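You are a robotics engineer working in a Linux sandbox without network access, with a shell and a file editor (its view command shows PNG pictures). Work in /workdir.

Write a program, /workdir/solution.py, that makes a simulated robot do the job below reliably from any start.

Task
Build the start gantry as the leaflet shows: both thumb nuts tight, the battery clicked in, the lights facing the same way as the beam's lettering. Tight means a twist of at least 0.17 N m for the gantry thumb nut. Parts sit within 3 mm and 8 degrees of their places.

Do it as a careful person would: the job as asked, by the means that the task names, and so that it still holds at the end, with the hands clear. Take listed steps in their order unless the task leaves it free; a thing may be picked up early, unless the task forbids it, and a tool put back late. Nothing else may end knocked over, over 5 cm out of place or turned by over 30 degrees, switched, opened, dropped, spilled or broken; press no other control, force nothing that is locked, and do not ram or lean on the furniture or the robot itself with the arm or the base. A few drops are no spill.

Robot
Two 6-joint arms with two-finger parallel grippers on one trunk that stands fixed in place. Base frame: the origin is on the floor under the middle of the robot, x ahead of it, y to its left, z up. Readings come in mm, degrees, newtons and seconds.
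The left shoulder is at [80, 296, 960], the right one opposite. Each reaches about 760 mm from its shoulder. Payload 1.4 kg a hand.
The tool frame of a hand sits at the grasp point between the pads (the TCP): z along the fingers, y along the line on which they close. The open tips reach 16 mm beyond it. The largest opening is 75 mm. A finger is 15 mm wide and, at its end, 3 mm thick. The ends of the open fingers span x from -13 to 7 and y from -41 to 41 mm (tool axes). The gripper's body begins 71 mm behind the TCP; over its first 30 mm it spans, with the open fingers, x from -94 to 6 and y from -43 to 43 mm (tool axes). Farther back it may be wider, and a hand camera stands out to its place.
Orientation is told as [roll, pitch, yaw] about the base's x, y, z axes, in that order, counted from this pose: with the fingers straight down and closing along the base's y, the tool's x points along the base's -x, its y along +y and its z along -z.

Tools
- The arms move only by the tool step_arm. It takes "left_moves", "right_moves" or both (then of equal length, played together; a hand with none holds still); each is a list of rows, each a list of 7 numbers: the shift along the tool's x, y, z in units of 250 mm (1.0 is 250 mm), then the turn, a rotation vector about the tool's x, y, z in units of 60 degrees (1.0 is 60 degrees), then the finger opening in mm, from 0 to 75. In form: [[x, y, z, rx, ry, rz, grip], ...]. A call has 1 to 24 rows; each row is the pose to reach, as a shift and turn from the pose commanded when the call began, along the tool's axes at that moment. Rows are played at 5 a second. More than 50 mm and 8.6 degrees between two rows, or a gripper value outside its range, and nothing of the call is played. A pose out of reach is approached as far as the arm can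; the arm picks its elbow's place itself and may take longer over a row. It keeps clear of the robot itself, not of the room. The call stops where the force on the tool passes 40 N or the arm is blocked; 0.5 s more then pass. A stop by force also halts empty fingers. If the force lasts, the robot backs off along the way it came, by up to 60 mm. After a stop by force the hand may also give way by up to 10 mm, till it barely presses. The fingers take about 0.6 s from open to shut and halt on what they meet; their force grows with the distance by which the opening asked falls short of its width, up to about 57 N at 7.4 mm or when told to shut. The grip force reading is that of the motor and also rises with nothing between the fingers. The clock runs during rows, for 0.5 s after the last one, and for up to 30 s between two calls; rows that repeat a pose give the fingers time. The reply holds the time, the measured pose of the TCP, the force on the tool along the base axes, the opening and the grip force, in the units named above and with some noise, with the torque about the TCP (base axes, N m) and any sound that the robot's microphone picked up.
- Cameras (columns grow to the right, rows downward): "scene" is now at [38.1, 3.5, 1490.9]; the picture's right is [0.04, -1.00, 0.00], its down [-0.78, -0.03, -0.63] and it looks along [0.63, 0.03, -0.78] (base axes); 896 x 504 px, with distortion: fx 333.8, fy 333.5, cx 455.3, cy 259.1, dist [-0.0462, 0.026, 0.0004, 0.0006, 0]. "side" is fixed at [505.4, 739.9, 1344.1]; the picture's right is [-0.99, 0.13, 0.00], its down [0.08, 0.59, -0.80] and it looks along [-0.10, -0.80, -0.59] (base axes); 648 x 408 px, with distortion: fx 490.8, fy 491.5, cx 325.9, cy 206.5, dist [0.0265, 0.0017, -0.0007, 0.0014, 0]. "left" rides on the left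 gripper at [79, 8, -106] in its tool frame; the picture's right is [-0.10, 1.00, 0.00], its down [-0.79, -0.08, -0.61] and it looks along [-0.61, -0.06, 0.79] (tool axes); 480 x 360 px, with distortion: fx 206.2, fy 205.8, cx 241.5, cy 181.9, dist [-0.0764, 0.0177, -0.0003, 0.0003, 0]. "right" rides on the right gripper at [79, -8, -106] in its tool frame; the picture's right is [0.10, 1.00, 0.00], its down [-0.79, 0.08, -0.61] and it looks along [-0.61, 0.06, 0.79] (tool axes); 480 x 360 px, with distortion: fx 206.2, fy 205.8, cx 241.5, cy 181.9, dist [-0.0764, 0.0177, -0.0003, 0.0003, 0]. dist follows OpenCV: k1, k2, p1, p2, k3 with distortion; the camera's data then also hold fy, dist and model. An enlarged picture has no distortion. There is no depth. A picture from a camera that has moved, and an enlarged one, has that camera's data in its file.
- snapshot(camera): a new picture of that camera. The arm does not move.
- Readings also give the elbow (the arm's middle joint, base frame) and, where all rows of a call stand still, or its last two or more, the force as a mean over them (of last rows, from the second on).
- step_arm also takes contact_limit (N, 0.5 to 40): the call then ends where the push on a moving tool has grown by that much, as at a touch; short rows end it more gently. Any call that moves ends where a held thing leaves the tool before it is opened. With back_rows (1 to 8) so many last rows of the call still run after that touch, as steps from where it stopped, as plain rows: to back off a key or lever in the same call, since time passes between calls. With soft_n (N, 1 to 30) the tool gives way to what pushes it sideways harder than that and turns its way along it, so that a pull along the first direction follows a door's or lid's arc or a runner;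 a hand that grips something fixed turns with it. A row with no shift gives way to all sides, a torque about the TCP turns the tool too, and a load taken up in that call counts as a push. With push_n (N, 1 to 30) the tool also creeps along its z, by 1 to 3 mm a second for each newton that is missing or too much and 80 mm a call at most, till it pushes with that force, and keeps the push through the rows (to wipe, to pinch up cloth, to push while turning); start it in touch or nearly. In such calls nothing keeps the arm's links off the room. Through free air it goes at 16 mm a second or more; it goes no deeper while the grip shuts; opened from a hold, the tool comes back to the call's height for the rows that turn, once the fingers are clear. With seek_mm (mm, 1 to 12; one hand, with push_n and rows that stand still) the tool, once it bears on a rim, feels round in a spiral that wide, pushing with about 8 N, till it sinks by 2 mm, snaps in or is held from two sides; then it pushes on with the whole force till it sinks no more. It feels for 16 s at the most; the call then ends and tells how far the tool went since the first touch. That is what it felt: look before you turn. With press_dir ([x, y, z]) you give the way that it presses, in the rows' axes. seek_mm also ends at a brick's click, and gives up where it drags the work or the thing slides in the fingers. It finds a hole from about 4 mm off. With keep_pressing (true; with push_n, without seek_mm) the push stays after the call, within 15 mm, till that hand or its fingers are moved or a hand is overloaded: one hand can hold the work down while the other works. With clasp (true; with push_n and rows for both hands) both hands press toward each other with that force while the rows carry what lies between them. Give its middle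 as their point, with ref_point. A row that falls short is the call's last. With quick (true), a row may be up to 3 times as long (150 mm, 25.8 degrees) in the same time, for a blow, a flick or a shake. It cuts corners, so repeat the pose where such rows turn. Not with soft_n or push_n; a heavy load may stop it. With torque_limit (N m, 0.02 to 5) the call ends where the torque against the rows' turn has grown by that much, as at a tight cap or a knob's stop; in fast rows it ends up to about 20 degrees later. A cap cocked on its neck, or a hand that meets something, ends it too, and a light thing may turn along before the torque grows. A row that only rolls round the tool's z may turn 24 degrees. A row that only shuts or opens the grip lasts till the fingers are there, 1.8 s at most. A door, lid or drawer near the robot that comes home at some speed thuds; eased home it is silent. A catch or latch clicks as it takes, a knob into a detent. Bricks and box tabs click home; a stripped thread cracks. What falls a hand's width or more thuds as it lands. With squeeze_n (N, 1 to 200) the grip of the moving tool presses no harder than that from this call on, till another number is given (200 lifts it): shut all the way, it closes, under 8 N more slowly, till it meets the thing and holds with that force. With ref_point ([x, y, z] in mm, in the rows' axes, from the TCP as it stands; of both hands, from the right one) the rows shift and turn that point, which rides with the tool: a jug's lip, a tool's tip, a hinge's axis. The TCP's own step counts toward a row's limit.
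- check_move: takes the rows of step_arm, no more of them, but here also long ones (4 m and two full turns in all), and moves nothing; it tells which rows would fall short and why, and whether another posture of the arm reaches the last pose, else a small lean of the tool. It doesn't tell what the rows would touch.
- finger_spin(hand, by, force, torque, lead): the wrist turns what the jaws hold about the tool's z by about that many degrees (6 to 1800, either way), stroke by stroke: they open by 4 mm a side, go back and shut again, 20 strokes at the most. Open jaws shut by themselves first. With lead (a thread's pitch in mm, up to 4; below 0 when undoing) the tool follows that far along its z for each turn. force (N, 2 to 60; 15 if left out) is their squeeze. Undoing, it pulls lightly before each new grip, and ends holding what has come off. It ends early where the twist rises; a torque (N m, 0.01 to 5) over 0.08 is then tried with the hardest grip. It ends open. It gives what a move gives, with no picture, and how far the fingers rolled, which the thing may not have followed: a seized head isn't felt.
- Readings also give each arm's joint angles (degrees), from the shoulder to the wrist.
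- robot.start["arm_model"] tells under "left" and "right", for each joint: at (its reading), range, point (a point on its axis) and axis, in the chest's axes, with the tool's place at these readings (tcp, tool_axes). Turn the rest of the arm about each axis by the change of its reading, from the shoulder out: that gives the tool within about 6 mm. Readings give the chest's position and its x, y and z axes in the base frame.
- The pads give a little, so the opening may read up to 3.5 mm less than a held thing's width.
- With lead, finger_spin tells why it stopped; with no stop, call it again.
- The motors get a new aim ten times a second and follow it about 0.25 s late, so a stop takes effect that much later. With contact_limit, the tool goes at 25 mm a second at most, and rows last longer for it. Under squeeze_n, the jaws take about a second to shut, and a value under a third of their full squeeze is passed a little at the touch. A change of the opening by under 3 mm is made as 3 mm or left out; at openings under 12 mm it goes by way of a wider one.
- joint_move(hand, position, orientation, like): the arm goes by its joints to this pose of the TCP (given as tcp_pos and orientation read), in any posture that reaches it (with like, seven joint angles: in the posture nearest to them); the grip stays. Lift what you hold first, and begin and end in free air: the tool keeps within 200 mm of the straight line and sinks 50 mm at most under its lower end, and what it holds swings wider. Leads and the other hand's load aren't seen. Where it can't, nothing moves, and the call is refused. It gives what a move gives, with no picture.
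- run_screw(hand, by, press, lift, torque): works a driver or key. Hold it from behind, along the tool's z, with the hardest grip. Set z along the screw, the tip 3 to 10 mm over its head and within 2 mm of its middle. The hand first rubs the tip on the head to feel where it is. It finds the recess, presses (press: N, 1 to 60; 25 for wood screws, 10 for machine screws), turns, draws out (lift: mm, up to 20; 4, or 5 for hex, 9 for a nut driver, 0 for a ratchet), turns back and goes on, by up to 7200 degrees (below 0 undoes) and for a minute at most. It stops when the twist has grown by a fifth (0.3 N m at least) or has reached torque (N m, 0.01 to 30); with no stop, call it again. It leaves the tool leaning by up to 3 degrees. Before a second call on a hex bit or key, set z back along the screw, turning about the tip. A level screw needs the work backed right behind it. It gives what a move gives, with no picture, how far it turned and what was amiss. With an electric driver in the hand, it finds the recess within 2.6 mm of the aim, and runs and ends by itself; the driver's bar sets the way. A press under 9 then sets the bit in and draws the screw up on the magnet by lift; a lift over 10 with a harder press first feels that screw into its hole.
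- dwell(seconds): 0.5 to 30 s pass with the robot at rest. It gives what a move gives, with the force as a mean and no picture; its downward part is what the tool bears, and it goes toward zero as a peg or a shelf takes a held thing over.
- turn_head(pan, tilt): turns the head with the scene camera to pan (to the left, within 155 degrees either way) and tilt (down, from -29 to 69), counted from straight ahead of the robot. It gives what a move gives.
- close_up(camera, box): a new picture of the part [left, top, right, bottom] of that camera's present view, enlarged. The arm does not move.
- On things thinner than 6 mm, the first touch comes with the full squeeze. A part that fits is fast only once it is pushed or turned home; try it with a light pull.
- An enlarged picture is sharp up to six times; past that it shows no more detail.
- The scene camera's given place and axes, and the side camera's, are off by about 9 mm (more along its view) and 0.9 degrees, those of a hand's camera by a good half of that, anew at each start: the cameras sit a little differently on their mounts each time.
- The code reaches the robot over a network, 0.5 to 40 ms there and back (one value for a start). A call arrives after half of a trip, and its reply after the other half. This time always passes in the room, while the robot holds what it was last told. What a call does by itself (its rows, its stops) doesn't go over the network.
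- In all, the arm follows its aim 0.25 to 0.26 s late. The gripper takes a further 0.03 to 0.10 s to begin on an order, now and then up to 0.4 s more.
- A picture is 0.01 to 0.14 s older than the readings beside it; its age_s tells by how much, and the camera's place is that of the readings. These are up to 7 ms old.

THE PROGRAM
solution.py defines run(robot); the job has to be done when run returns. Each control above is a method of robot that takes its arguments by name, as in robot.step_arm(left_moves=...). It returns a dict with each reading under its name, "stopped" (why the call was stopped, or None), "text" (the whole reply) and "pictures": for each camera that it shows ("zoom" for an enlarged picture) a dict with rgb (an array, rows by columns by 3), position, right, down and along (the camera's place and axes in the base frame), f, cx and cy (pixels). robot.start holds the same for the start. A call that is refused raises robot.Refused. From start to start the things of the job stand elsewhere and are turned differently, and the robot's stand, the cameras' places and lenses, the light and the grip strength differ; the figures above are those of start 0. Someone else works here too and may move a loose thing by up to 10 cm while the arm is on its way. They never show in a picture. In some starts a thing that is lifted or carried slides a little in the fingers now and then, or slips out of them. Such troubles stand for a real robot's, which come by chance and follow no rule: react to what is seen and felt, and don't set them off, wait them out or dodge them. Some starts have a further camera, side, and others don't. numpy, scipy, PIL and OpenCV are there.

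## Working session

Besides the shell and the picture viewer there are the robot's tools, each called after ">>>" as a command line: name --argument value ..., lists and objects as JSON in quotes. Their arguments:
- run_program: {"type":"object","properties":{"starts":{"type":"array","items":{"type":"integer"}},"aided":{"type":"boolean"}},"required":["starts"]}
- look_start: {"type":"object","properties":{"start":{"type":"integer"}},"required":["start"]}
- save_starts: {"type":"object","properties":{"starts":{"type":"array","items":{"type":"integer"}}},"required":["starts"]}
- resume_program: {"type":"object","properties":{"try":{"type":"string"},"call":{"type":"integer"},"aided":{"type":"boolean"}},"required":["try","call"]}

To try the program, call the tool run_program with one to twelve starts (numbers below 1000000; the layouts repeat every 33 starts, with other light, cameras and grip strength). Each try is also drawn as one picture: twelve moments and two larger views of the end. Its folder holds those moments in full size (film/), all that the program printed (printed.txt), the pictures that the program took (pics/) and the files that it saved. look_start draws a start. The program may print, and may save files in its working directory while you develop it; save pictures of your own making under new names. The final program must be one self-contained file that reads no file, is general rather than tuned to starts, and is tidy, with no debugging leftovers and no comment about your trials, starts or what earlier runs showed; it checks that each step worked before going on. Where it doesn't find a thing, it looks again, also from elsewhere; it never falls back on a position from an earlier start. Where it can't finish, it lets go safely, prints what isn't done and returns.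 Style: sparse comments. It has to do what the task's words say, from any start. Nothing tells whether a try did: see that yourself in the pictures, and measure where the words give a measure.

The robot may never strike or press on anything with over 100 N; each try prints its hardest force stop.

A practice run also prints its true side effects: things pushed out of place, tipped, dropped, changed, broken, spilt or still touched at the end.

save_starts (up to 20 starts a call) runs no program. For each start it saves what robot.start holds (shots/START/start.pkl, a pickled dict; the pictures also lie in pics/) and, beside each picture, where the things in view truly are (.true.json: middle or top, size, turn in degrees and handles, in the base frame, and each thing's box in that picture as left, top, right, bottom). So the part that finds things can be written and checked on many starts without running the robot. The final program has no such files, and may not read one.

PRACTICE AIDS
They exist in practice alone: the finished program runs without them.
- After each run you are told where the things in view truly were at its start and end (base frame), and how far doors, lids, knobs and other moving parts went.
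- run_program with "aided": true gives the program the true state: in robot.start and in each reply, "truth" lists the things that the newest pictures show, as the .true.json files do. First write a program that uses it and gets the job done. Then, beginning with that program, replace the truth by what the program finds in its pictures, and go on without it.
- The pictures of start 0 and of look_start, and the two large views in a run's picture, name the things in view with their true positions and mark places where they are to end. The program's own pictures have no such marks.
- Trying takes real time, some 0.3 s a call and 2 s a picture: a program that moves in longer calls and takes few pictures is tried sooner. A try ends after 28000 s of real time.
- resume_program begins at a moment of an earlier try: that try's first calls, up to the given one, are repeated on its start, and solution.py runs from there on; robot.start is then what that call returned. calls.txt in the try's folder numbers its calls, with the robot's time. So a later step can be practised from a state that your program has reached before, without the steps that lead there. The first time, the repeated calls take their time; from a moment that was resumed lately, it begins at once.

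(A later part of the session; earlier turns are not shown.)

```bash
cd /workdir && cat src/h_job.py
```

```text
# ---------------------------------------------------------------- handling

PARKED = {hand: np.array([22 * side, -25, 30, 70, 0, 0]) * RAD for hand, side in SIDE.items()}
GAZE = np.array([-math.sin(25 * RAD), 0, math.cos(25 * RAD)])
SCENERY = ('leaflet', 'rack')
HOVERS = ((85, 10), (40, 45), (60, 0))
FIRM = 200


def sliding(shift, angle):
    """The covariance of a thing's slide between the fingers."""
    return variance((shift, 0.03, shift), (0.05, angle, 0.05))


class Hands:
    """Finds, picks up, carries and puts down the things."""

    def __init__(self, robot):
        self.robot, self.belief, self.things = robot, Belief(), all_things()
        self.arms = {hand: Arm(robot, self.belief, hand) for hand in SIDE}
        self.eyes = Eyes(robot, self.belief, self.arms, self.things)
        self.grasps = {name: Grasps(thing) for name, thing in self.things.items() if thing.pinches}
        self.balls = {name: shape_balls(thing.shape, tf()) for name, thing in self.things.items()}
        self.pad_give, self.shoved, self.misses = 2.2, collections.Counter(), collections.Counter()

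    def pose(self, name):
        return self.belief.pose(name)

    def held(self, hand):
        return next((name for name in self.eyes.known if self.belief.parent[name] == hand), None)

    def holder(self, name):
        return next((hand for hand in SIDE if self.held(hand) == name), None)

    def lose(self, name):
        self.belief.hand_over(name, None)
        self.eyes.known.remove(name)
        self.eyes.doubted.discard(name)

    def loose(self):
        return [name for name in self.eyes.known if name in self.grasps and self.belief.parent[name] is None]

    def layout(self, *without):
        return [(name, self.pose(name)) for name in self.eyes.known
                if name not in without and self.belief.parent[name] not in SIDE]

    def world(self, hand, *without):
        return World(self.eyes, hand, self.layout(*without))

    def worlds(self, layout):
        return {hand: World(self.eyes, hand, layout, PARKED[OTHER[hand]]) for hand in SIDE}

    def elbow_room(self, name, poses, layout, edges=True):
        """How far a thing would keep from the others and from the table's edges, at each of these poses."""
        balls = self.balls[name]
        P = balls[:, :3] @ poses[:, :3, :3].swapaxes(1, 2) + poses[:, None, :3, 3]
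        x, y, _ = np.moveaxis(apply(inv(self.pose('table')), P), -1, 0)
        spare = np.min([-x - 20, x + TABLE_DEPTH, y - 20, TABLE_WIDTH - y - 20], axis=0) + (0 if edges else 1e3)
        for other, T in layout:
            for B, half in self.things[other].shape.blocks:
                spare = np.minimum(spare, block_distance(P, T @ B, half))
        return (spare - balls[:, 3]).min(1)

    def near(self, layout, distance):
        """The loose things within a distance of those in a layout, the nearest first."""
        spare = {name: self.elbow_room(name, self.pose(name)[None], layout, False)[0] for name in self.loose()}
        return sorted((name for name in spare if spare[name] < distance), key=spare.get)

    def rests(self, name, layout, any_tilt=False):
        """Free poses in which to put a thing down, tilt by tilt, with what each costs."""
        thing = self.things[name]
        grid = lifted(list(itertools.product(range(240, 561, 20), range(-440, 441, 20))), 0)
        remote = np.hypot(grid[:, 0] - 380, np.maximum(abs(grid[:, 1]) - 60, 0) / 2)
        for (R, period), tippy in zip(thing.rests, thing.tippy):
            poses, costs = [], []
            for yaw in range(0, period, 30) if any_tilt or tippy < LAST_RESORT else ():
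                options = np.tile(resting(thing.shape, rz(yaw * RAD) @ R, (0, 0)), (len(grid), 1, 1))
                options[:, :3, 3] += grid
                if not yaw or np.ptp((thing.shape.corners @ R.T)[:, :2], axis=0).max() > 42:
                    spare = self.elbow_room(name, options, layout)
                merit = np.where(spare > 20, np.minimum(spare, 80) - 0.4 * remote, -np.inf)
                for _ in range(12):
                    if merit.max() > -np.inf:
                        k = merit.argmax()
                        poses.append(options[k])
                        costs.append(tippy + 10 / spare[k])
                        merit[np.linalg.norm(grid - grid[k], axis=1) < 75] = -np.inf
            if poses:
                yield np.array(poses), costs

    def travel(self, hand, q, width=None):
        arm, name = self.arms[hand], self.held(hand)
        load = shape_balls(self.things[name].shape, self.belief.local[name]) if name else np.zeros((0, 4))
        path = self.world(hand).route(arm.q, q, max(arm.width, width or 0), load)
        if width:
            arm.grip = float(width)
        arm.follow(path, 36 if name else 45)
        arm.regain()

    def park(self, hand):
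        if abs(self.arms[hand].q - PARKED[hand]).max() > 8 * RAD:
            self.travel(hand, PARKED[hand])

    def look(self, hand, name, more=0.0):
        camera = hand + ' camera'
        view = self.eyes.picture(camera, self.eyes.corners(name), 6 + 3 * self.eyes.spread(camera, name))
        return self.eyes.measure([view], name, more)

    def viewpoints(self, hand, point, distance, margin, steep=(0.6, 1)):
        """Postures from which the hand's camera sees a point, the easiest first; `steep` bounds the sine of its dip."""
        arm, world = self.arms[hand], self.world(hand)
        poses = np.array([tf(point, rz(way * RAD) @ ry(lean * RAD) @ rz(roll * RAD) @ OVER)
                          for way in range(0, 360, 20) for lean in (10, 30, 50, 70) for roll in range(0, 360, 30)])
        poses = poses @ tf(-MOUNT - distance * GAZE)
        q = arm.solve(poses)
        cameras = (poses @ tf(MOUNT))[:, :3, 3]
        dip = (cameras[:, 2] - point[2]) / distance
        good = (room(q) > 6) & (dip > steep[0]) & (dip <= steep[1])
        good[good] = world.clearance(q[good], arm.width, enough=margin + 1) > margin if good.any() else []
        for name, T in self.layout():
            good[good] = ~self.things[name].shape.hides(apply(inv(T), cameras[good]), apply(inv(T), point + (0, 0, 25)))
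        return sorted(q[good], key=lambda q: abs(q - arm.q) @ JOINT_ARMS + 2000 / room(q))

    def missing(self):
        return [name for name in self.things if name not in self.eyes.known]

    def review(self, view):
        """Searches a picture for the things that have left their places, and for all that are missing."""
        moved = [name for name in self.loose() + ['base'] * (view.camera == SCENE)
                 if name in self.eyes.known and self.eyes.gone(view, name)]
        self.note(f'{moved} seem gone in {view.camera}') if moved else 0  #D
        for name in moved + self.missing():
            if view.camera == SCENE or name in self.grasps:
                self.eyes.find(view, name)

    def survey(self):
        """Looks over the table; things in doubt are searched for afresh, with the empty hands out of the way."""
        doubted = [name for name in self.loose() if name in self.eyes.doubted]
        for hand in SIDE:
            if doubted and not self.held(hand):
                self.park(hand)
        for name in doubted:
            self.lose(name)
        self.review(self.eyes.overview())

    def search(self, wanted):
        """Looks for missing things: with the head's camera, and then with the hands' from place to place."""
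        for hand in SIDE:
            self.park(hand)
        self.survey()
        places = [np.array([x, y, TABLE]) for y in (130, 380, -130, -380) for x in (540, 330)]
        while places and set(wanted) & set(self.missing()):
            last = [self.pose(name)[:3, 3] for name in wanted if name in self.missing() and name in self.belief.local]
            point = places.pop(int(cdist(places, last).min(1).argmin()) if last else 0)
            hand = 'left' if point[1] > 0 else 'right'
            self.park(OTHER[hand])
            for q in self.viewpoints(hand, point, 320, 45)[:1]:
                self.travel(hand, q, 60)
                self.look(hand, 'base')
                self.review(self.eyes.picture(hand + ' camera'))

    def calibrate(self, hand):
        """Learns where the hand's camera sits and how the joints misread, from three views of the base that agree."""
        arm, taken, agreeing, before = self.arms[hand], [], 0, self.belief.copy()
        self.park(OTHER[hand])
        for along in (40, 0, 80) * 3:
            point = self.pose('base')[:3, 3] + (0, along * SIDE[hand], 10)
            options = self.viewpoints(hand, point, 290, 25 if agreeing else 45, (0.7, 1))[:40]
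            if not options:
                continue
            self.travel(hand, max(options, key=lambda q: min([abs(q - t)[2:].sum() for t in taken], default=0)), 60)
            taken.append(arm.q)
            self.eyes.check_fingers(hand)
            if self.look(hand, 'base', 0.06):
                agreeing += 1
            if agreeing and self.eyes.surprise > 3 * SURPRISING:
                self.note('calibration starts afresh')  #D
                self.belief.restore(before)
                agreeing = 0
            if agreeing == 3:
                return
        if not agreeing:
            raise Trouble(f'the {hand} camera did not make out the base')

    def recognise(self, hand, name):
        """Makes sure of how a loose thing lies, from close by. Returns whether it lies about as believed."""
        thing, camera, before = self.things[name], hand + ' camera', self.pose(name)
        span = 6 + 2.5 * self.eyes.spread(camera, name)
        view = self.eyes.picture(camera, self.eyes.corners(name), span + 10)
        seen = self.eyes.identify(view, name, apply(before, thing.spine.mean(0)), span, before)
        seen = seen._replace(pose=seen.pose @ nearest_twin(thing, seen.pose, before))
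        good = (seen.backed > self.eyes.least(name) + 0.08 and seen.coloured > 0.1
                and not self.eyes.taken(name, seen.pose))
        if good and np.linalg.norm(gap(seen.pose, before)[3:]) > 25 * RAD:
            if self.eyes.shows_enough(view, name, seen.pose):
                self.eyes.lay(camera, name, seen)
                return False
            good = False
        found = self.eyes.measure([view], name, start=seen.pose if good else None)
        if found is False and not self.eyes.find(self.eyes.picture(camera), name):
            self.eyes.doubted.add(name)
            self.eyes.phantoms.append((name, apply(before, thing.shape.centre)))
        return found is not False

    def approach(self, hand, name, G, width):
        """Brings the fingers round a thing, looking at it on the way; open ones open wider where there is room."""
        arm, world, tool = self.arms[hand], self.world(hand), self.pose(name) @ G
        way_in = arm.solve(np.array([backed_off(tool, back) for back in (0, 20, 40)]))
        if width > OPENING and world.clearance(way_in, width + 10).min() > 4:
            width += 10
        hovers = arm.solve(np.array([raised(backed_off(tool, back), up) for back, up in HOVERS]))
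        hover = next((q for q in hovers if room(q) > 2 and world.clearance(q[None], width)[0] > 8), way_in[-1])
        self.travel(hand, hover, width)
        if name in self.loose() and not self.recognise(hand, name):
            raise Changed(f'the {name} does not lie as expected')
        self.review(self.eyes.picture(hand + ' camera'))
        if name not in self.loose():
            self.look(hand, 'base')
        for back in (24, 0):
            tool = self.pose(name) @ G
            if np.isinf(self.world(hand, name).cost(tool[None], width, 10, slack=1)[0]):
                raise Changed(f'the {name} is not free to be taken so')
            arm.line(*([backed_off(tool, 40), backed_off(tool, back)] if back else [raised(tool, 1.5)]))
            if self.look(hand, name) is False:
                self.belief.loosen(name, variance((4, 4, 0), (0, 0, 5)))
                if name in self.loose():
                    self.eyes.doubted.add(name)
                elif name != 'base':
                    self.lose(name)
                raise Trouble(f'the {name} is no longer there')
            if back:
                arm.settle(backed_off(self.pose(name) @ G, back), across=2.5, up=3, tilt=3, yaw=3, tries=2)
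        arm.settle(self.pose(name) @ G, across=1.2, up=1.0, tilt=2.5, yaw=3, tries=4)

    def shut(self, hand, name, width, squeeze=FIRM):
        """Shuts the fingers on a thing; too narrow a grip has caught only an edge, unless the pads are softer."""
        arm = self.arms[hand]
        arm.fingers(0, squeeze_n=squeeze)
        if abs(arm.width - width) > 1.5 or arm.reply[hand + '_finger_force'] < min(0.7 * squeeze, 30):
            arm.fingers(0)
        self.note(f'width {arm.width} of {width} force {arm.reply[hand + "_finger_force"]}') if squeeze == FIRM else 0  #D
        if not -2.5 < width - arm.width < self.pad_give:
            self.pad_give = min(self.pad_give + 0.5 * (0 < width - arm.width < 4), 4)
            arm.fingers(width + OPENING)
            self.belief.loosen(name, variance((4, 4, 0), (0, 0, 5)))
            self.eyes.doubted.add(name)
            raise Trouble(f'the fingers did not shut on the {name}')

    def pick(self, name, move):
        hand, grasps, belief = move.hand, self.grasps[name], self.belief
        G, width = grasps.poses[move.grasp], grasps.widths[move.grasp]
        belief.relabel(name, move.twin)
        self.park(OTHER[hand])
        try:
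            self.approach(hand, name, G, width + OPENING)
            self.shut(hand, name, width)
        except Trouble as trouble:
            self.misses[name] += 1
            grasps.shun(G, (0.2 if isinstance(trouble, Changed) else 1.5) * self.misses[name] ** 2)
            raise
        self.misses[name] = 0
        self.eyes.doubted.discard(name)
        belief.hand_over(name, hand)
        belief.loosen(name, variance((0.7, 3, 0.7), (3, 1.5, 4)), G[:3, 3])
        square = np.cross(belief.local[name][:3, :3] @ G[:3, 1], EY)
        centre = apply(belief.local[name], G[:3, 3])
        squared = tf(centre * (1, 0, 1), turn(square)) @ tf(-centre) @ belief.local[name]
        M = lever(centre - squared[:3, 3])
        belief.observe(hand, name, squared, M.T @ np.linalg.inv(variance((1e3, 0.3, 1e3), (0.6, 1e3, 0.6))) @ M)

    def sees_held(self, hand, name):
        """Measures the thing in the fingers, where it may have slid. Returns whether it was made out."""
        about, before, tries = inv(self.belief.local[name])[:3, 3], self.belief.copy(), []
        if self.arms[hand].width < 8:
            raise Trouble(f'the {name} has slipped out')
        for shift, angle, handicap in ((0.5, 1, 0), (5, 12, 0.04)):
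            self.belief.restore(before)
            self.belief.loosen(name, sliding(shift, angle), about)
            found = self.look(hand, name, handicap - 0.06)
            if found is None or (found and self.eyes.merit > 0.07):
                return True
            tries += [(self.eyes.merit - handicap, self.belief.copy())] * found
        if tries:
            self.belief.restore(max(tries, key=lambda found: found[0])[1])
        return bool(tries)

    def check_hold(self, hand, name):
        if not self.sees_held(hand, name):
            raise Trouble(f'the {name} has slipped in the fingers')

    def withdraw(self, hand):
        """Backs the open hand out along its fingers, or upward where that is freer."""
        arm, world = self.arms[hand], self.world(hand)
        options = []
        for back, up in ((40, 0), (30, 20), (25, 0), (0, 35), (0, 20), (12, 0)):
            q = arm.solve(np.array([raised(backed_off(arm.pose, back * k), up * k) for k in (0.3, 0.6, 1)]))
            if room(q).min() > -1:
                options.append((min(world.clearance(q, arm.width).min(), 3) - 0.1 * len(options), back, up))
        if options:
            _, back, up = max(options)
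            arm.line(raised(backed_off(arm.pose, back), up), speed=12)

    def release(self, hand, name, parent):
        arm, width = self.arms[hand], self.arms[hand].width
        arm.fingers(width + 5)
        self.belief.hand_over(name, parent)
        arm.fingers(width + OPENING)
        self.withdraw(hand)

    def fitness(self, hand, name, poses, slack=2.5, **needs):
        """What it costs to bring the held thing to each of these poses, and to let go of it there."""
        world = World(self.eyes, hand, self.layout(), PARKED[OTHER[hand]])
        return world.cost(poses @ inv(self.belief.local[name]), self.arms[hand].width + OPENING, slack=slack, **needs)

    def resting_place(self, name, hand, planned):
        """The planned pose for the held thing or else the best free one, and how much room the hand lacks there."""
        twins = self.things[name].twins
        for any_tilt in (False, True):
            free = [np.concatenate(column) for column in zip(*self.rests(name, self.layout(), any_tilt))]
            options = [(planned[None], [0])] if planned is not None else []
            for slack, (poses, extra) in itertools.product((2.5, 6, 12), options + [free] * bool(free)):
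                poses = (poses[:, None] @ twins).reshape(-1, 4, 4)
                costs = self.fitness(hand, name, raised(poses, 1), slack) + np.repeat(extra, len(twins))
                if np.isfinite(costs.min()):
                    return poses[costs.argmin()], slack
        raise Trouble(f'no place was found to put the {name} down')

    def put_down(self, name, hand, planned=None):
        arm, thing = self.arms[hand], self.things[name]
        T, slack = self.resting_place(name, hand, planned)

        def tool(over):
            return raised(T, over) @ inv(self.belief.local[name])

        def height():
            return self.eyes.corners(name)[:, 2].min() - TABLE

        self.travel(hand, arm.path([tool(28)])[0])
        sure = self.sees_held(hand, name)
        self.look(hand, 'base')
        self.review(self.eyes.picture(hand + ' camera'))
        if (self.elbow_room(name, T[None], self.layout(), False)[0] < 5
                or np.isinf(self.fitness(hand, name, raised(T, 2)[None], slack + 1)[0])):
            raise Changed(f'the place for the {name} is no longer free')
        if sure:
            arm.line(tool(7), speed=8)
            arm.settle(tool(6), across=5, up=2.5, tilt=1.5, yaw=6, tries=3)
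        point = apply(self.belief.local[name], thing.shape.centre)
        for _ in range(3 if sure else 6):
            if arm.sink(np.clip(height() + 4, 8, 12), point) < 3 or height() < -2:
                break
        arm.relax()
        self.note(f'put down at height {height():.1f} off {gap(self.pose(name), T) / SC}')  #D
        self.release(hand, name, None)
        self.eyes.lay_as_is(name)
        self.recognise(hand, name)

    def shoves(self, name):
        """Where the fingertips start, how they move, how hard they bear down, how the thing will then lie, and a cost.

        A low thing is hooked from behind or dragged by its top; a tall one, or a nut on its edge, is tipped over."""
        T, thing = self.pose(name), self.things[name]
        spot, top = apply(T, thing.spine.mean(0)), self.eyes.corners(name)[:, 2].max()
        ways = [sign * T[:3, axis] for axis in ((1,) if name == 'flag' else (0, 1)) for sign in (1, -1)]
        if name.startswith('nut') and abs(T[2, 2]) < 0.5:
            ways = [-unit(T[:3, 2] * (1, 1, 0))]
        for way in ways if top >= TABLE + 32 or len(ways) == 1 else ():
            spot[2] = top - 12 - 48 * (name == 'flag') + 6 * (top < TABLE + 44)
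            R = turn(np.cross(EZ, way) * 90 * RAD) @ T[:3, :3]
            yield spot - 28 * way, 46 * way, 0, resting(thing.shape, R, spot + (top - TABLE + 25) / 2 * way), 0
        if top < TABLE + 32:
            B, half = max(thing.shape.blocks, key=lambda block: block[1].prod())
            spot[2] = apply(T @ B, half * CUBE)[:, 2].max() + 4
            for far, way in itertools.product((45, 85), lifted(ring(1, 12), 0)):
                behind = next(t for t in itertools.count() if block_distance(spot - t * way, T @ B, half) > 9)
                yield spot - behind * way, (far + 8) * way, 3, tf(far * way) @ T, 0
                yield spot, far * way, 4, tf(far * way) @ T, 6

    def shove(self, name, keep_off, helps=lambda end: True):
        """Shifts a thing with the shut fingertips, if possible to a pose that helps. Returns whether it could."""
        if self.shoved[name] >= 6:
            return False
        T, layout, grasps, options = self.pose(name), self.layout(name), self.grasps[name], []
        round_it, without = self.worlds(layout + [(name, T)]), self.worlds(layout)
        turns = np.array([tf(R=rz(way * RAD) @ ry(lean * RAD) @ rz(roll * RAD) @ OVER) for way in range(0, 360, 15)
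                          for lean in (10, 30, 45, 55, 62) for roll in range(0, 360, 20)])
        tips = turns[:, :3, :3] @ np.array([(x, y, 16) for x in (6.5, -4.65) for y in (-2.7, 2.7)]).T
        turns[:, :3, 3] = np.c_[-tips[:, :2].mean(2), -tips[:, 2].min(1)]
        for start, shift, force, end, risk in self.shoves(name):
            spare = self.elbow_room(name, np.array([nudged(T, gap(end, T) * k) for k in (0.4, 0.7, 1)]), layout)
            if spare.min() < 8 or self.elbow_room(name, end[None], keep_off)[0] < 15:
                continue
            twins = end @ self.things[name].twins
            then = min((grasps.table(world, twins) + grasps.costs).min() for world in without.values())
            then = min(then, 8) + risk + 40 / spare[-1] + np.linalg.norm(end[:2, 3] - (400, 0)) / 200
            for hand in SIDE:
                tools = tf(start) @ turns
                cost = sum(without[hand].cost(tf(shift * k) @ tools, 1, rough=True) for k in (0, 1))
                tools = tools[np.argsort(cost)[:min(np.isfinite(cost).sum(), 150)]]
                if len(tools):
                    low = raised(tools, -1.5 * force)
                    cost = sum(without[hand].cost(tf(shift * k) @ low, 1) for k in (0.4, 1))
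                    cost += round_it[hand].cost(tools, 1)
                    options.append((cost.min() / 2 + then, hand, tools[cost.argmin()], shift, force, end))
        options = sorted((option for option in options if np.isfinite(option[0])), key=lambda option: option[0])
        if not options:
            return False
        cost, hand, tool, shift, force, _ = next((option for option in options[:8] if helps(option[-1])), options[0])
        self.note(f'== shove {name} {hand} {cost:.1f} tilt {math.acos(-tool[2, 2]) / RAD:.0f} by {shift} {force}')  #D
        arm = self.arms[hand]
        self.park(OTHER[hand])
        self.approach(hand, name, inv(T) @ tool, 1)
        self.shoved[name] += 1
        self.lose(name)
        if force:
            arm.sink(12, 16 * EZ)
        arm.send(*arm.commands(arm.path([tf(shift * k / 10) @ arm.pose for k in range(1, 11)]), -force))
        arm.line(raised(arm.pose, 30))
        self.withdraw(hand)
        self.search([name])
        return True

    def recover(self):
        """Gets both hands clear after a mishap; what is still held stays in the hand."""
        for hand, arm in self.arms.items():
            name = self.held(hand)
            arm.relax()
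            if name and arm.width < 8:
                self.lose(name)
            if not self.held(hand):
                if arm.grip == 0:
                    arm.fingers(arm.width + OPENING)
                if self.world(hand).clearance(arm.q[None], arm.width)[0] < 10:
                    self.withdraw(hand)
        if 'base' in self.eyes.known:
            self.belief.loosen('base', variance((3, 3, 0), (0, 0, 1)))
            self.survey()

    def note(self, text):  #D
        print(f'{self.robot.t:5.0f} {text}')  #D
```

```bash
cd /workdir && cat src/g_plan.py
```

```text
# ---------------------------------------------------------------- room to move

FINGER = np.array([(16, -4.65, 2.7), (2.4, -16.9, 5.15), (-11, -29.7, 7.6), (-45, -56, 21.7), (-62, -80, 25)])
BODY = np.array([(-44, 0, -110, 33), (-44, 0, -140, 33), (-44, 0, -170, 33),
                 (90, 0, -118, 24), (60, 0, -125, 14), (35, 0, -128, 14), (10, 0, -130, 14)], float)
LIMBS = ((1, (0, 0, 264), 50), (2, (80, 0, 50), 45), (2, (160, 0, 60), 42), (3, (0, 0, 0), 45), (3, (35, 0, 55), 38),
         (3, (74, 0, 20), 38), (3, (74, 0, 68), 36))


@functools.lru_cache(32)
def hand_balls(width):
    """Balls that fill the hand, as x, y, z and radius in the tool's frame; the fingers' come first."""
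    balls = []
    for z, n in ((14.6, 3), (8.5, 3), (2.4, 4), (-4, 4), (-11, 4), (-21, 4), (-32, 4), (-45, 3)):
        back, thick = (np.interp(z, FINGER[::-1, 0], FINGER[::-1, k]) for k in (1, 2))
        balls += [(x, side * (width + thick) / 2, z, thick / 2) for side in (1, -1)
                  for x in np.linspace(back + thick / 2, 6.5 - thick / 2, n)]
    half = max(43, width / 2 + 25) - 16
    balls += [(x, y, -81, 20) for x in np.linspace(-76, -11, 4) for y in np.linspace(-half, half, 4)]
    return np.vstack([balls, BODY])


FINGER_BALLS = 58


def arm_balls(hand, q, width, load=np.zeros((0, 4))):
    """The middles and radii of the balls that fill an arm and its load, for one set of joint angles or for many."""
    frames, own = links(hand, q), np.vstack([hand_balls(round(width)), load])
    P = own[:, :3] @ frames[6][..., :3, :3].swapaxes(-1, -2) + frames[6][..., None, :3, 3]
    limbs = np.stack([frames[j][..., :3, :3] @ np.array(p, float) + frames[j][..., :3, 3] for j, p, _ in LIMBS], -2)
    return np.concatenate([P, limbs], -2), np.r_[own[:, 3], [r for _, _, r in LIMBS]]


class Balls:
    """An arm without its fingers, as something that hides things."""

    def __init__(self, hand, q, width):
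        P, radii = (a[FINGER_BALLS:] for a in arm_balls(hand, q, width))
        self.P, self.radii = P, radii + 6
        self.centre = (P.min(0) + P.max(0)) / 2
        self.reach = np.linalg.norm(P - self.centre, axis=1).max() + 50

    def hides(self, points, eye):
        rays, d = points - eye, self.P - eye
        lengths = (rays ** 2).sum(1)[:, None]
        along = rays @ d.T
        t = np.clip(along / lengths, 0, 1)
        return ((d ** 2).sum(1) - 2 * t * along + t * t * lengths < self.radii ** 2).any(1)


ROBOT_BLOCKS = [(tf((-75, 0, 446)), np.array([225, 400, 447.0])), (tf((-20, 0, 1250)), np.array([90, 110, 360.0]))]


def block_distance(P, T, half):
    d = abs((P - T[:3, 3]) @ T[:3, :3]) - half
    d, inside = np.maximum(d, 0), np.minimum(np.maximum(np.maximum(d[..., 0], d[..., 1]), d[..., 2]), 0)
    return np.sqrt(np.einsum('...i,...i', d, d)) + inside


def shape_balls(shape, T):
    """Balls that hold a shape's blocks, in the frame in which it has the pose T."""
    balls = []
    for B, half in shape.blocks:
        pitch = max(np.sort(half)[1], 6) if np.sort(half)[0] > 4 else 6
        counts = np.maximum(np.round(half / pitch), 1).astype(int)
        cells = itertools.product(*(((np.arange(n) + 0.5) / n * 2 - 1) * h for n, h in zip(counts, half)))
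        balls += [np.r_[apply(T @ B, p), 0.8 * np.linalg.norm(half / counts)] for p in cells]
    return np.array(balls)


class World:
    """What one arm has to keep clear of, in the robot's frame."""

    def __init__(self, eyes, hand, layout, other_q=None):
        belief, other = eyes.belief, eyes.arms[OTHER[hand]]
        self.hand, self.back = hand, inv(belief.pose('robot'))
        self.table = self.back @ belief.pose('table')
        self.other = [np.concatenate([a[:FINGER_BALLS:3], a[FINGER_BALLS:]])
                      for a in arm_balls(other.hand, other.q if other_q is None else other_q, other.width)]
        self.things = []
        for name, T in layout:
            shape, T = eyes.shape(name), self.back @ T
            corners = apply(T, shape.corners)
            self.things.append((corners.min(0), corners.max(0), 5 * (name == 'leaflet'),
                                [(T @ B, half) for B, half in shape.blocks]))

    def clearance(self, q, width, load=np.zeros((0, 4)), enough=25):
        """For each set of joint angles, the millimetres to spare; the fingers need least and may go near the table."""
        P, radii = arm_balls(self.hand, q, width, load)
        radii = radii + np.r_[[0] * FINGER_BALLS, [4] * (len(radii) - FINGER_BALLS - len(LIMBS) - len(load)),
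                              [0] * len(load), [8] * len(LIMBS)]
        x, y, z = np.moveaxis((P - self.table[:3, 3]) @ self.table[:3, :3], -1, 0)
        z = z - radii
        z[:, :FINGER_BALLS] = np.minimum(5 * z[:, :FINGER_BALLS] - 6, z[:, :FINGER_BALLS] + 6)
        spare = np.minimum(np.minimum(np.minimum(-x, y) - radii - 5, z), enough).ravel()
        P, radii = P.reshape(-1, 3), np.tile(radii, len(q))
        x, y, z, span = *P.T, radii + enough
        robot = [((-300, -400, 0), (150, 400, 1600), 8, ROBOT_BLOCKS)]
        for lo, hi, margin, blocks in self.things + robot:
            near = np.nonzero((z - span < hi[2]) & (x - span < hi[0]) & (x + span > lo[0]) & (y - span < hi[1])
                              & (y + span > lo[1]))[0]
            for T, half in blocks if len(near) else ():
                spare[near] = np.minimum(spare[near], block_distance(P[near], T, half) - radii[near] - margin)
        Q, sizes = self.other
        near = np.nonzero((y - span < Q[:, 1].max() + 70) & (y + span > Q[:, 1].min() - 70))[0]
        if len(near):
            spare[near] = np.minimum(spare[near], (cdist(P[near], Q) - sizes).min(1) - radii[near] - 20)
        return spare.reshape(len(q), -1).min(1)

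    def cost(self, poses, width, rise=30, firm=False, rough=False, slack=0):
        """What it costs to shut the fingers at each pose, to back out of it and to rise from it; infinite if it can't.

        In a firm pose the wrist can bear a hard push down. A rough answer goes by the joints alone."""
        poses = self.back @ poses
        cost, left = np.zeros(len(poses)), np.nonzero(poses[:, 2, 2] < 0.3)[0]
        moves = [(0, 0), (40, 0), (0, rise), (20, 0), (0, rise / 3), (0, rise * 2 / 3)]
        joints, spare, angles = np.full(len(poses), 99.0), np.full(len(poses), 12.0), []
        for back, up in moves[:1 if rough else 6 if rise > 50 else 4]:
            angles.append(np.zeros((len(poses), 6)))
            angles[-1][left] = ik(self.hand, backed_off(raised(poses[left], up), back))
            joints[left] = np.minimum(joints[left], room(angles[-1][left]) - 5 * rough + min(slack, 3))
            left = left[joints[left] > 2.5]
        if firm:
            cost[left] = wrist_lever(self.hand, angles[0][left]) / (60 + 6 * slack)
            left = left[cost[left] < 1]
        for q, opening in [(q, width) for q in angles] + [(angles[0], max(width - OPENING, 1))] if not rough else ():
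            if len(left):
                spare[left] = np.minimum(spare[left], self.clearance(q[left], opening, enough=12) + slack)
                left = left[spare[left] > 0.8]
        total = np.full(len(poses), np.inf)
        cost[left] += 6 / (0.5 + reserve(np.array(angles)[:, left]).min(0))
        total[left] = cost[left] + 5 / (joints[left] - 1) + 3 / spare[left] + 0.5 * (1 + poses[left, 2, 2])
        return total

    def route(self, start, end, width, load=np.zeros((0, 4))):
        """Joint angles to pass on a clear way between two postures; a narrow way only where there is no wide one."""
        for margin in (20, 11, 5):
            path = self.explore(start, end, width, load, margin)
            if path:
                return path
        raise Trouble(f'no clear way was found for the {self.hand} arm')

    def explore(self, start, end, width, load, margin):
        ends = self.clearance(np.array([start, end]), width, load)
        places = fk(self.hand, np.array([start, end]))[:, :3, 3]

        def shortfall(q):
            away = cdist(fk(self.hand, q)[:, :3, 3], places) + 60 * cdist(q, [start, end])
            needed = (ends - 1.5 - 0.1 * abs(ends) + 0.007 * margin * away).min(1)
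            return np.minimum(needed, margin) - self.clearance(q, width, load)

        def length(a, b):
            return abs(b - a) @ JOINT_ARMS

        def clear(a, b):
            return shortfall(np.linspace(a, b, 3 + int(length(a, b) / 22))[1:]).max() <= 0

        def exits(q):
            T = fk(self.hand, q)
            vias = ik(self.hand, np.array([raised(backed_off(T, back), up) for back, up in EXITS]))
            return [[q]] + [[q, via] for via in vias[room(vias) > 0] if clear(q, via)]

        def shortened(path):
            k = next((k for k in range(len(path) - 1, 1, -1) if clear(path[0], path[k])), 1)
            return path[k:k + 1] + (shortened(path[k:]) if k + 1 < len(path) else [])

        if clear(start, end):
            return [end]
        trees = [exits(start), exits(end)]
        for a, b in sorted(itertools.product(*trees), key=lambda pair: len(pair[0]) + len(pair[1]))[1:]:
            if clear(a[-1], b[-1]):
                return a[1:] + b[::-1]
        random = np.random.default_rng(margin)
        for spread in np.geomspace(0.12, 0.9, 14):
            share = random.uniform(-0.1, 1.1, (40, 1)).clip(0, 1)
            vias = start + share * (end - start) + spread * (random.normal(size=(40, 6)) * (0.5, 0.5, 0.6, 1, 0.7, 0.8)
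                                                             - (0, 0.5, 0.3, -0.6, 0, 0))
            vias = vias[room(vias) > 1]
            vias = vias[shortfall(vias) <= -2] if len(vias) else vias
            for via in sorted(vias, key=lambda via: length(start, via) + length(via, end))[:10]:
                joined = []
                for tree in trees:
                    nearest = sorted(tree[1:], key=lambda path: length(path[-1], via))[:2]
                    path = next((path for path in tree[:1] + nearest if clear(path[-1], via)), None)
                    if path:
                        joined.append(path)
                        tree.append(path + [via])
                if len(joined) == 2:
                    return shortened(joined[0] + [via] + joined[1][::-1])
        return None


EXITS = ((0, 50), (50, 0), (40, 40), (0, 110))
JOINT_ARMS = np.array([450, 450, 400, 250, 170, 110.0])


# ---------------------------------------------------------------- grasps

OPENING = 14
ANGLES = [quarter + angle for quarter in range(0, 360, 90) for angle in (0, 15, 30, 38, 45, 52, 60, 75)]
TIPS = np.array([(6.5, 0, 16), (-4.65, 0, 16), (-16.9, 0, 2.4)])
PAD = np.array([(x, 0, z) for z in np.arange(-13, 16, 2.0) for x in np.arange(-29.5, 6, 2.0)
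                if x > np.interp(z, FINGER[::-1, 0], FINGER[::-1, 1])])


class Grasps:
    """The ways to pinch a thing: the tool's pose in its frame, the width between the fingers, and a cost."""

    def __init__(self, thing):
        found = []
        for axis, low, high, points in thing.pinches:
            width, flat = high[axis] - low[axis] + 2, [k for k in range(3) if k != axis]
            low, high = np.array(low)[flat], np.array(high)[flat]

            def area(G):
                on = apply(G, PAD)[:, flat]
                return 4 * np.clip(np.minimum(on - low, high - on).min(1) / 2 + 0.5, 0, 1).sum()

            signs = (1,) if thing.twins[:, axis, axis].min() < -0.99 else (1, -1)
            for sign, angle in itertools.product(signs, ANGLES):
                y, z = sign * np.eye(3)[axis], -np.eye(3)[flat[1]]
                R = np.c_[np.cross(y, z), y, z] @ ry(angle * RAD)
                poses = [backed_off(tf(point, R), depth) @ tf((max(0, 2.5 - 0.3 * depth), 0, 0))
                         for point in points for depth in (11, 7, 2, -5)]
                if not points:
                    tips = (TIPS @ R.T)[:, 2]
                    height = 3.3 - tips.min() if R[2, 2] < 0.1 else high[1] - 3.3 - tips.max()
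                    poses = [max((tf((x, 0, height), R) for x in range(-14, 15)),
                                 key=lambda G: area(G) - G[:3, 2] @ G[:3, 3])]
                for G in poses:
                    if area(G) >= 45 + 15 * bool(points) and self.spare(thing.shape, G, width) >= -0.5:
                        spare = min(self.spare(thing.shape, backed_off(G, by), width + OPENING) for by in (0, 15, 30))
                        found += [(G, width, 90 / min(area(G), 320) + max(5.5 - spare, 0))] * bool(spare >= 2)
        self.poses, self.widths, self.costs = (np.array(a) for a in zip(*found))

    @staticmethod
    def spare(shape, G, opening):
        """How far the hand keeps from a thing."""
        balls = hand_balls(round(opening))
        P, radii = apply(G, balls[:, :3]), balls[:, 3] + 4 * (np.arange(len(balls)) >= FINGER_BALLS)
        return min((block_distance(P, T, half) - radii).min() for T, half in shape.blocks)

    def table(self, world, poses, only=None, **needs):
        """The cost of each grasp on the thing at each of these poses."""
        cost = np.full((len(poses), len(self.poses)), np.inf)
        for width in np.unique(self.widths):
            which = np.nonzero((self.widths == width) & (True if only is None else only))[0]
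            tools = (np.array(poses)[:, None] @ self.poses[which]).reshape(-1, 4, 4)
            cost[:, which] = world.cost(tools, width + OPENING, **needs).reshape(len(poses), -1)
        return cost

    def shun(self, G, cost):
        """Makes the grasps that are turned like this one dearer."""
        self.costs = self.costs + cost * ((self.poses[:, :3, :3] * G[:3, :3]).sum((1, 2)) > 2.85)

    def above_table(self, T):
        """Which grasps keep the hand above the table."""
        balls = hand_balls(40)
        tools, radii = T @ self.poses, balls[:, 3] + 3.5 * (np.arange(len(balls)) >= FINGER_BALLS)
        return (tools[:, 2, :3] @ balls[:, :3].T + tools[:, 2, 3:] - radii).min(1) > TABLE + 1.3


def on_beam(T):
    return T[2, 3] > TABLE + TOWER


def plan(worlds, thing, grasps, start, goals, needs, rests, now=None):
    """The first move that leads to a goal: hand, grasp, the twin that it takes, and where to put the thing down first.

    `rests` gives the poses in which it may be put down, by tilt. With the worlds as they are `now`, a first move is
    made in those, and has to end on the table."""
    twins = start @ thing.twins
    picks = {hand: grasps.table(world, twins) + grasps.costs for hand, world in (now or worlds).items()}
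    first = np.array([picks[hand].min(0) for hand in worlds])
    last = np.array([grasps.table(world, goals, **needs).min(0) for world in worlds.values()])
    if not (np.isfinite(first).any() and np.isfinite(last).any()):
        return None

    def move(cost, stop):
        h, g = np.unravel_index(cost.argmin(), cost.shape)
        hand = list(worlds)[h]
        return Move(hand, g, thing.twins[picks[hand][:, g].argmin()], stop, cost.min())

    best = move(first + last + (np.inf if now else 0), None)
    if best.cost < first.min() + last.min() + REGRASP:
        return best
    stops, extra, costs = [], [], []
    for poses, tippy in rests():
        twins = poses[:, None] @ thing.twins
        rough = [[grasps.table(world, twins[:, k], only=grasps.above_table(twins[0, k]), rough=True)
                  for k in range(len(thing.twins))] for world in worlds.values()]
        stops, extra, costs = stops + list(poses), extra + list(tippy), costs + [np.min(rough, axis=1)]
    if not stops:
        return best if np.isfinite(best.cost) else None
    costs, extra, checked = np.concatenate(costs, axis=1), np.array(extra) + REGRASP, set()
    barred = np.array([np.inf if now and on_beam(T) else 0 for T in stops])
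    for _ in range(250):
        onward = last
        for _ in range(3):
            then = (costs + (onward + grasps.costs)[:, None]).min((0, 2)) + extra
            onward = np.minimum(last, (costs + then[:, None]).min(1))
        total = costs + first[:, None] + (then + barred)[:, None]
        if total.min() >= best.cost:
            break
        chain = [total.min((0, 2)).argmin()]
        for _ in range(3):
            h, g = np.unravel_index((costs[:, chain[-1]] + onward + grasps.costs).argmin(), last.shape)
            chain += [(costs[h, :, g] + then).argmin()] * int(onward[h, g] < last[h, g])
        if checked.issuperset(chain):
            return move(total[:, chain[0]], stops[chain[0]])
        for k in set(chain) - checked:
            costs[:, k] = [grasps.table(world, stops[k] @ thing.twins).min(0) for world in worlds.values()]
        checked.update(chain)
        globals().get('DBG', []).append((round(total.min(), 1), chain))  #D
    return best if np.isfinite(best.cost) else None


REGRASP = 2.0
Move = collections.namedtuple('Move', 'hand grasp twin stop cost')
```

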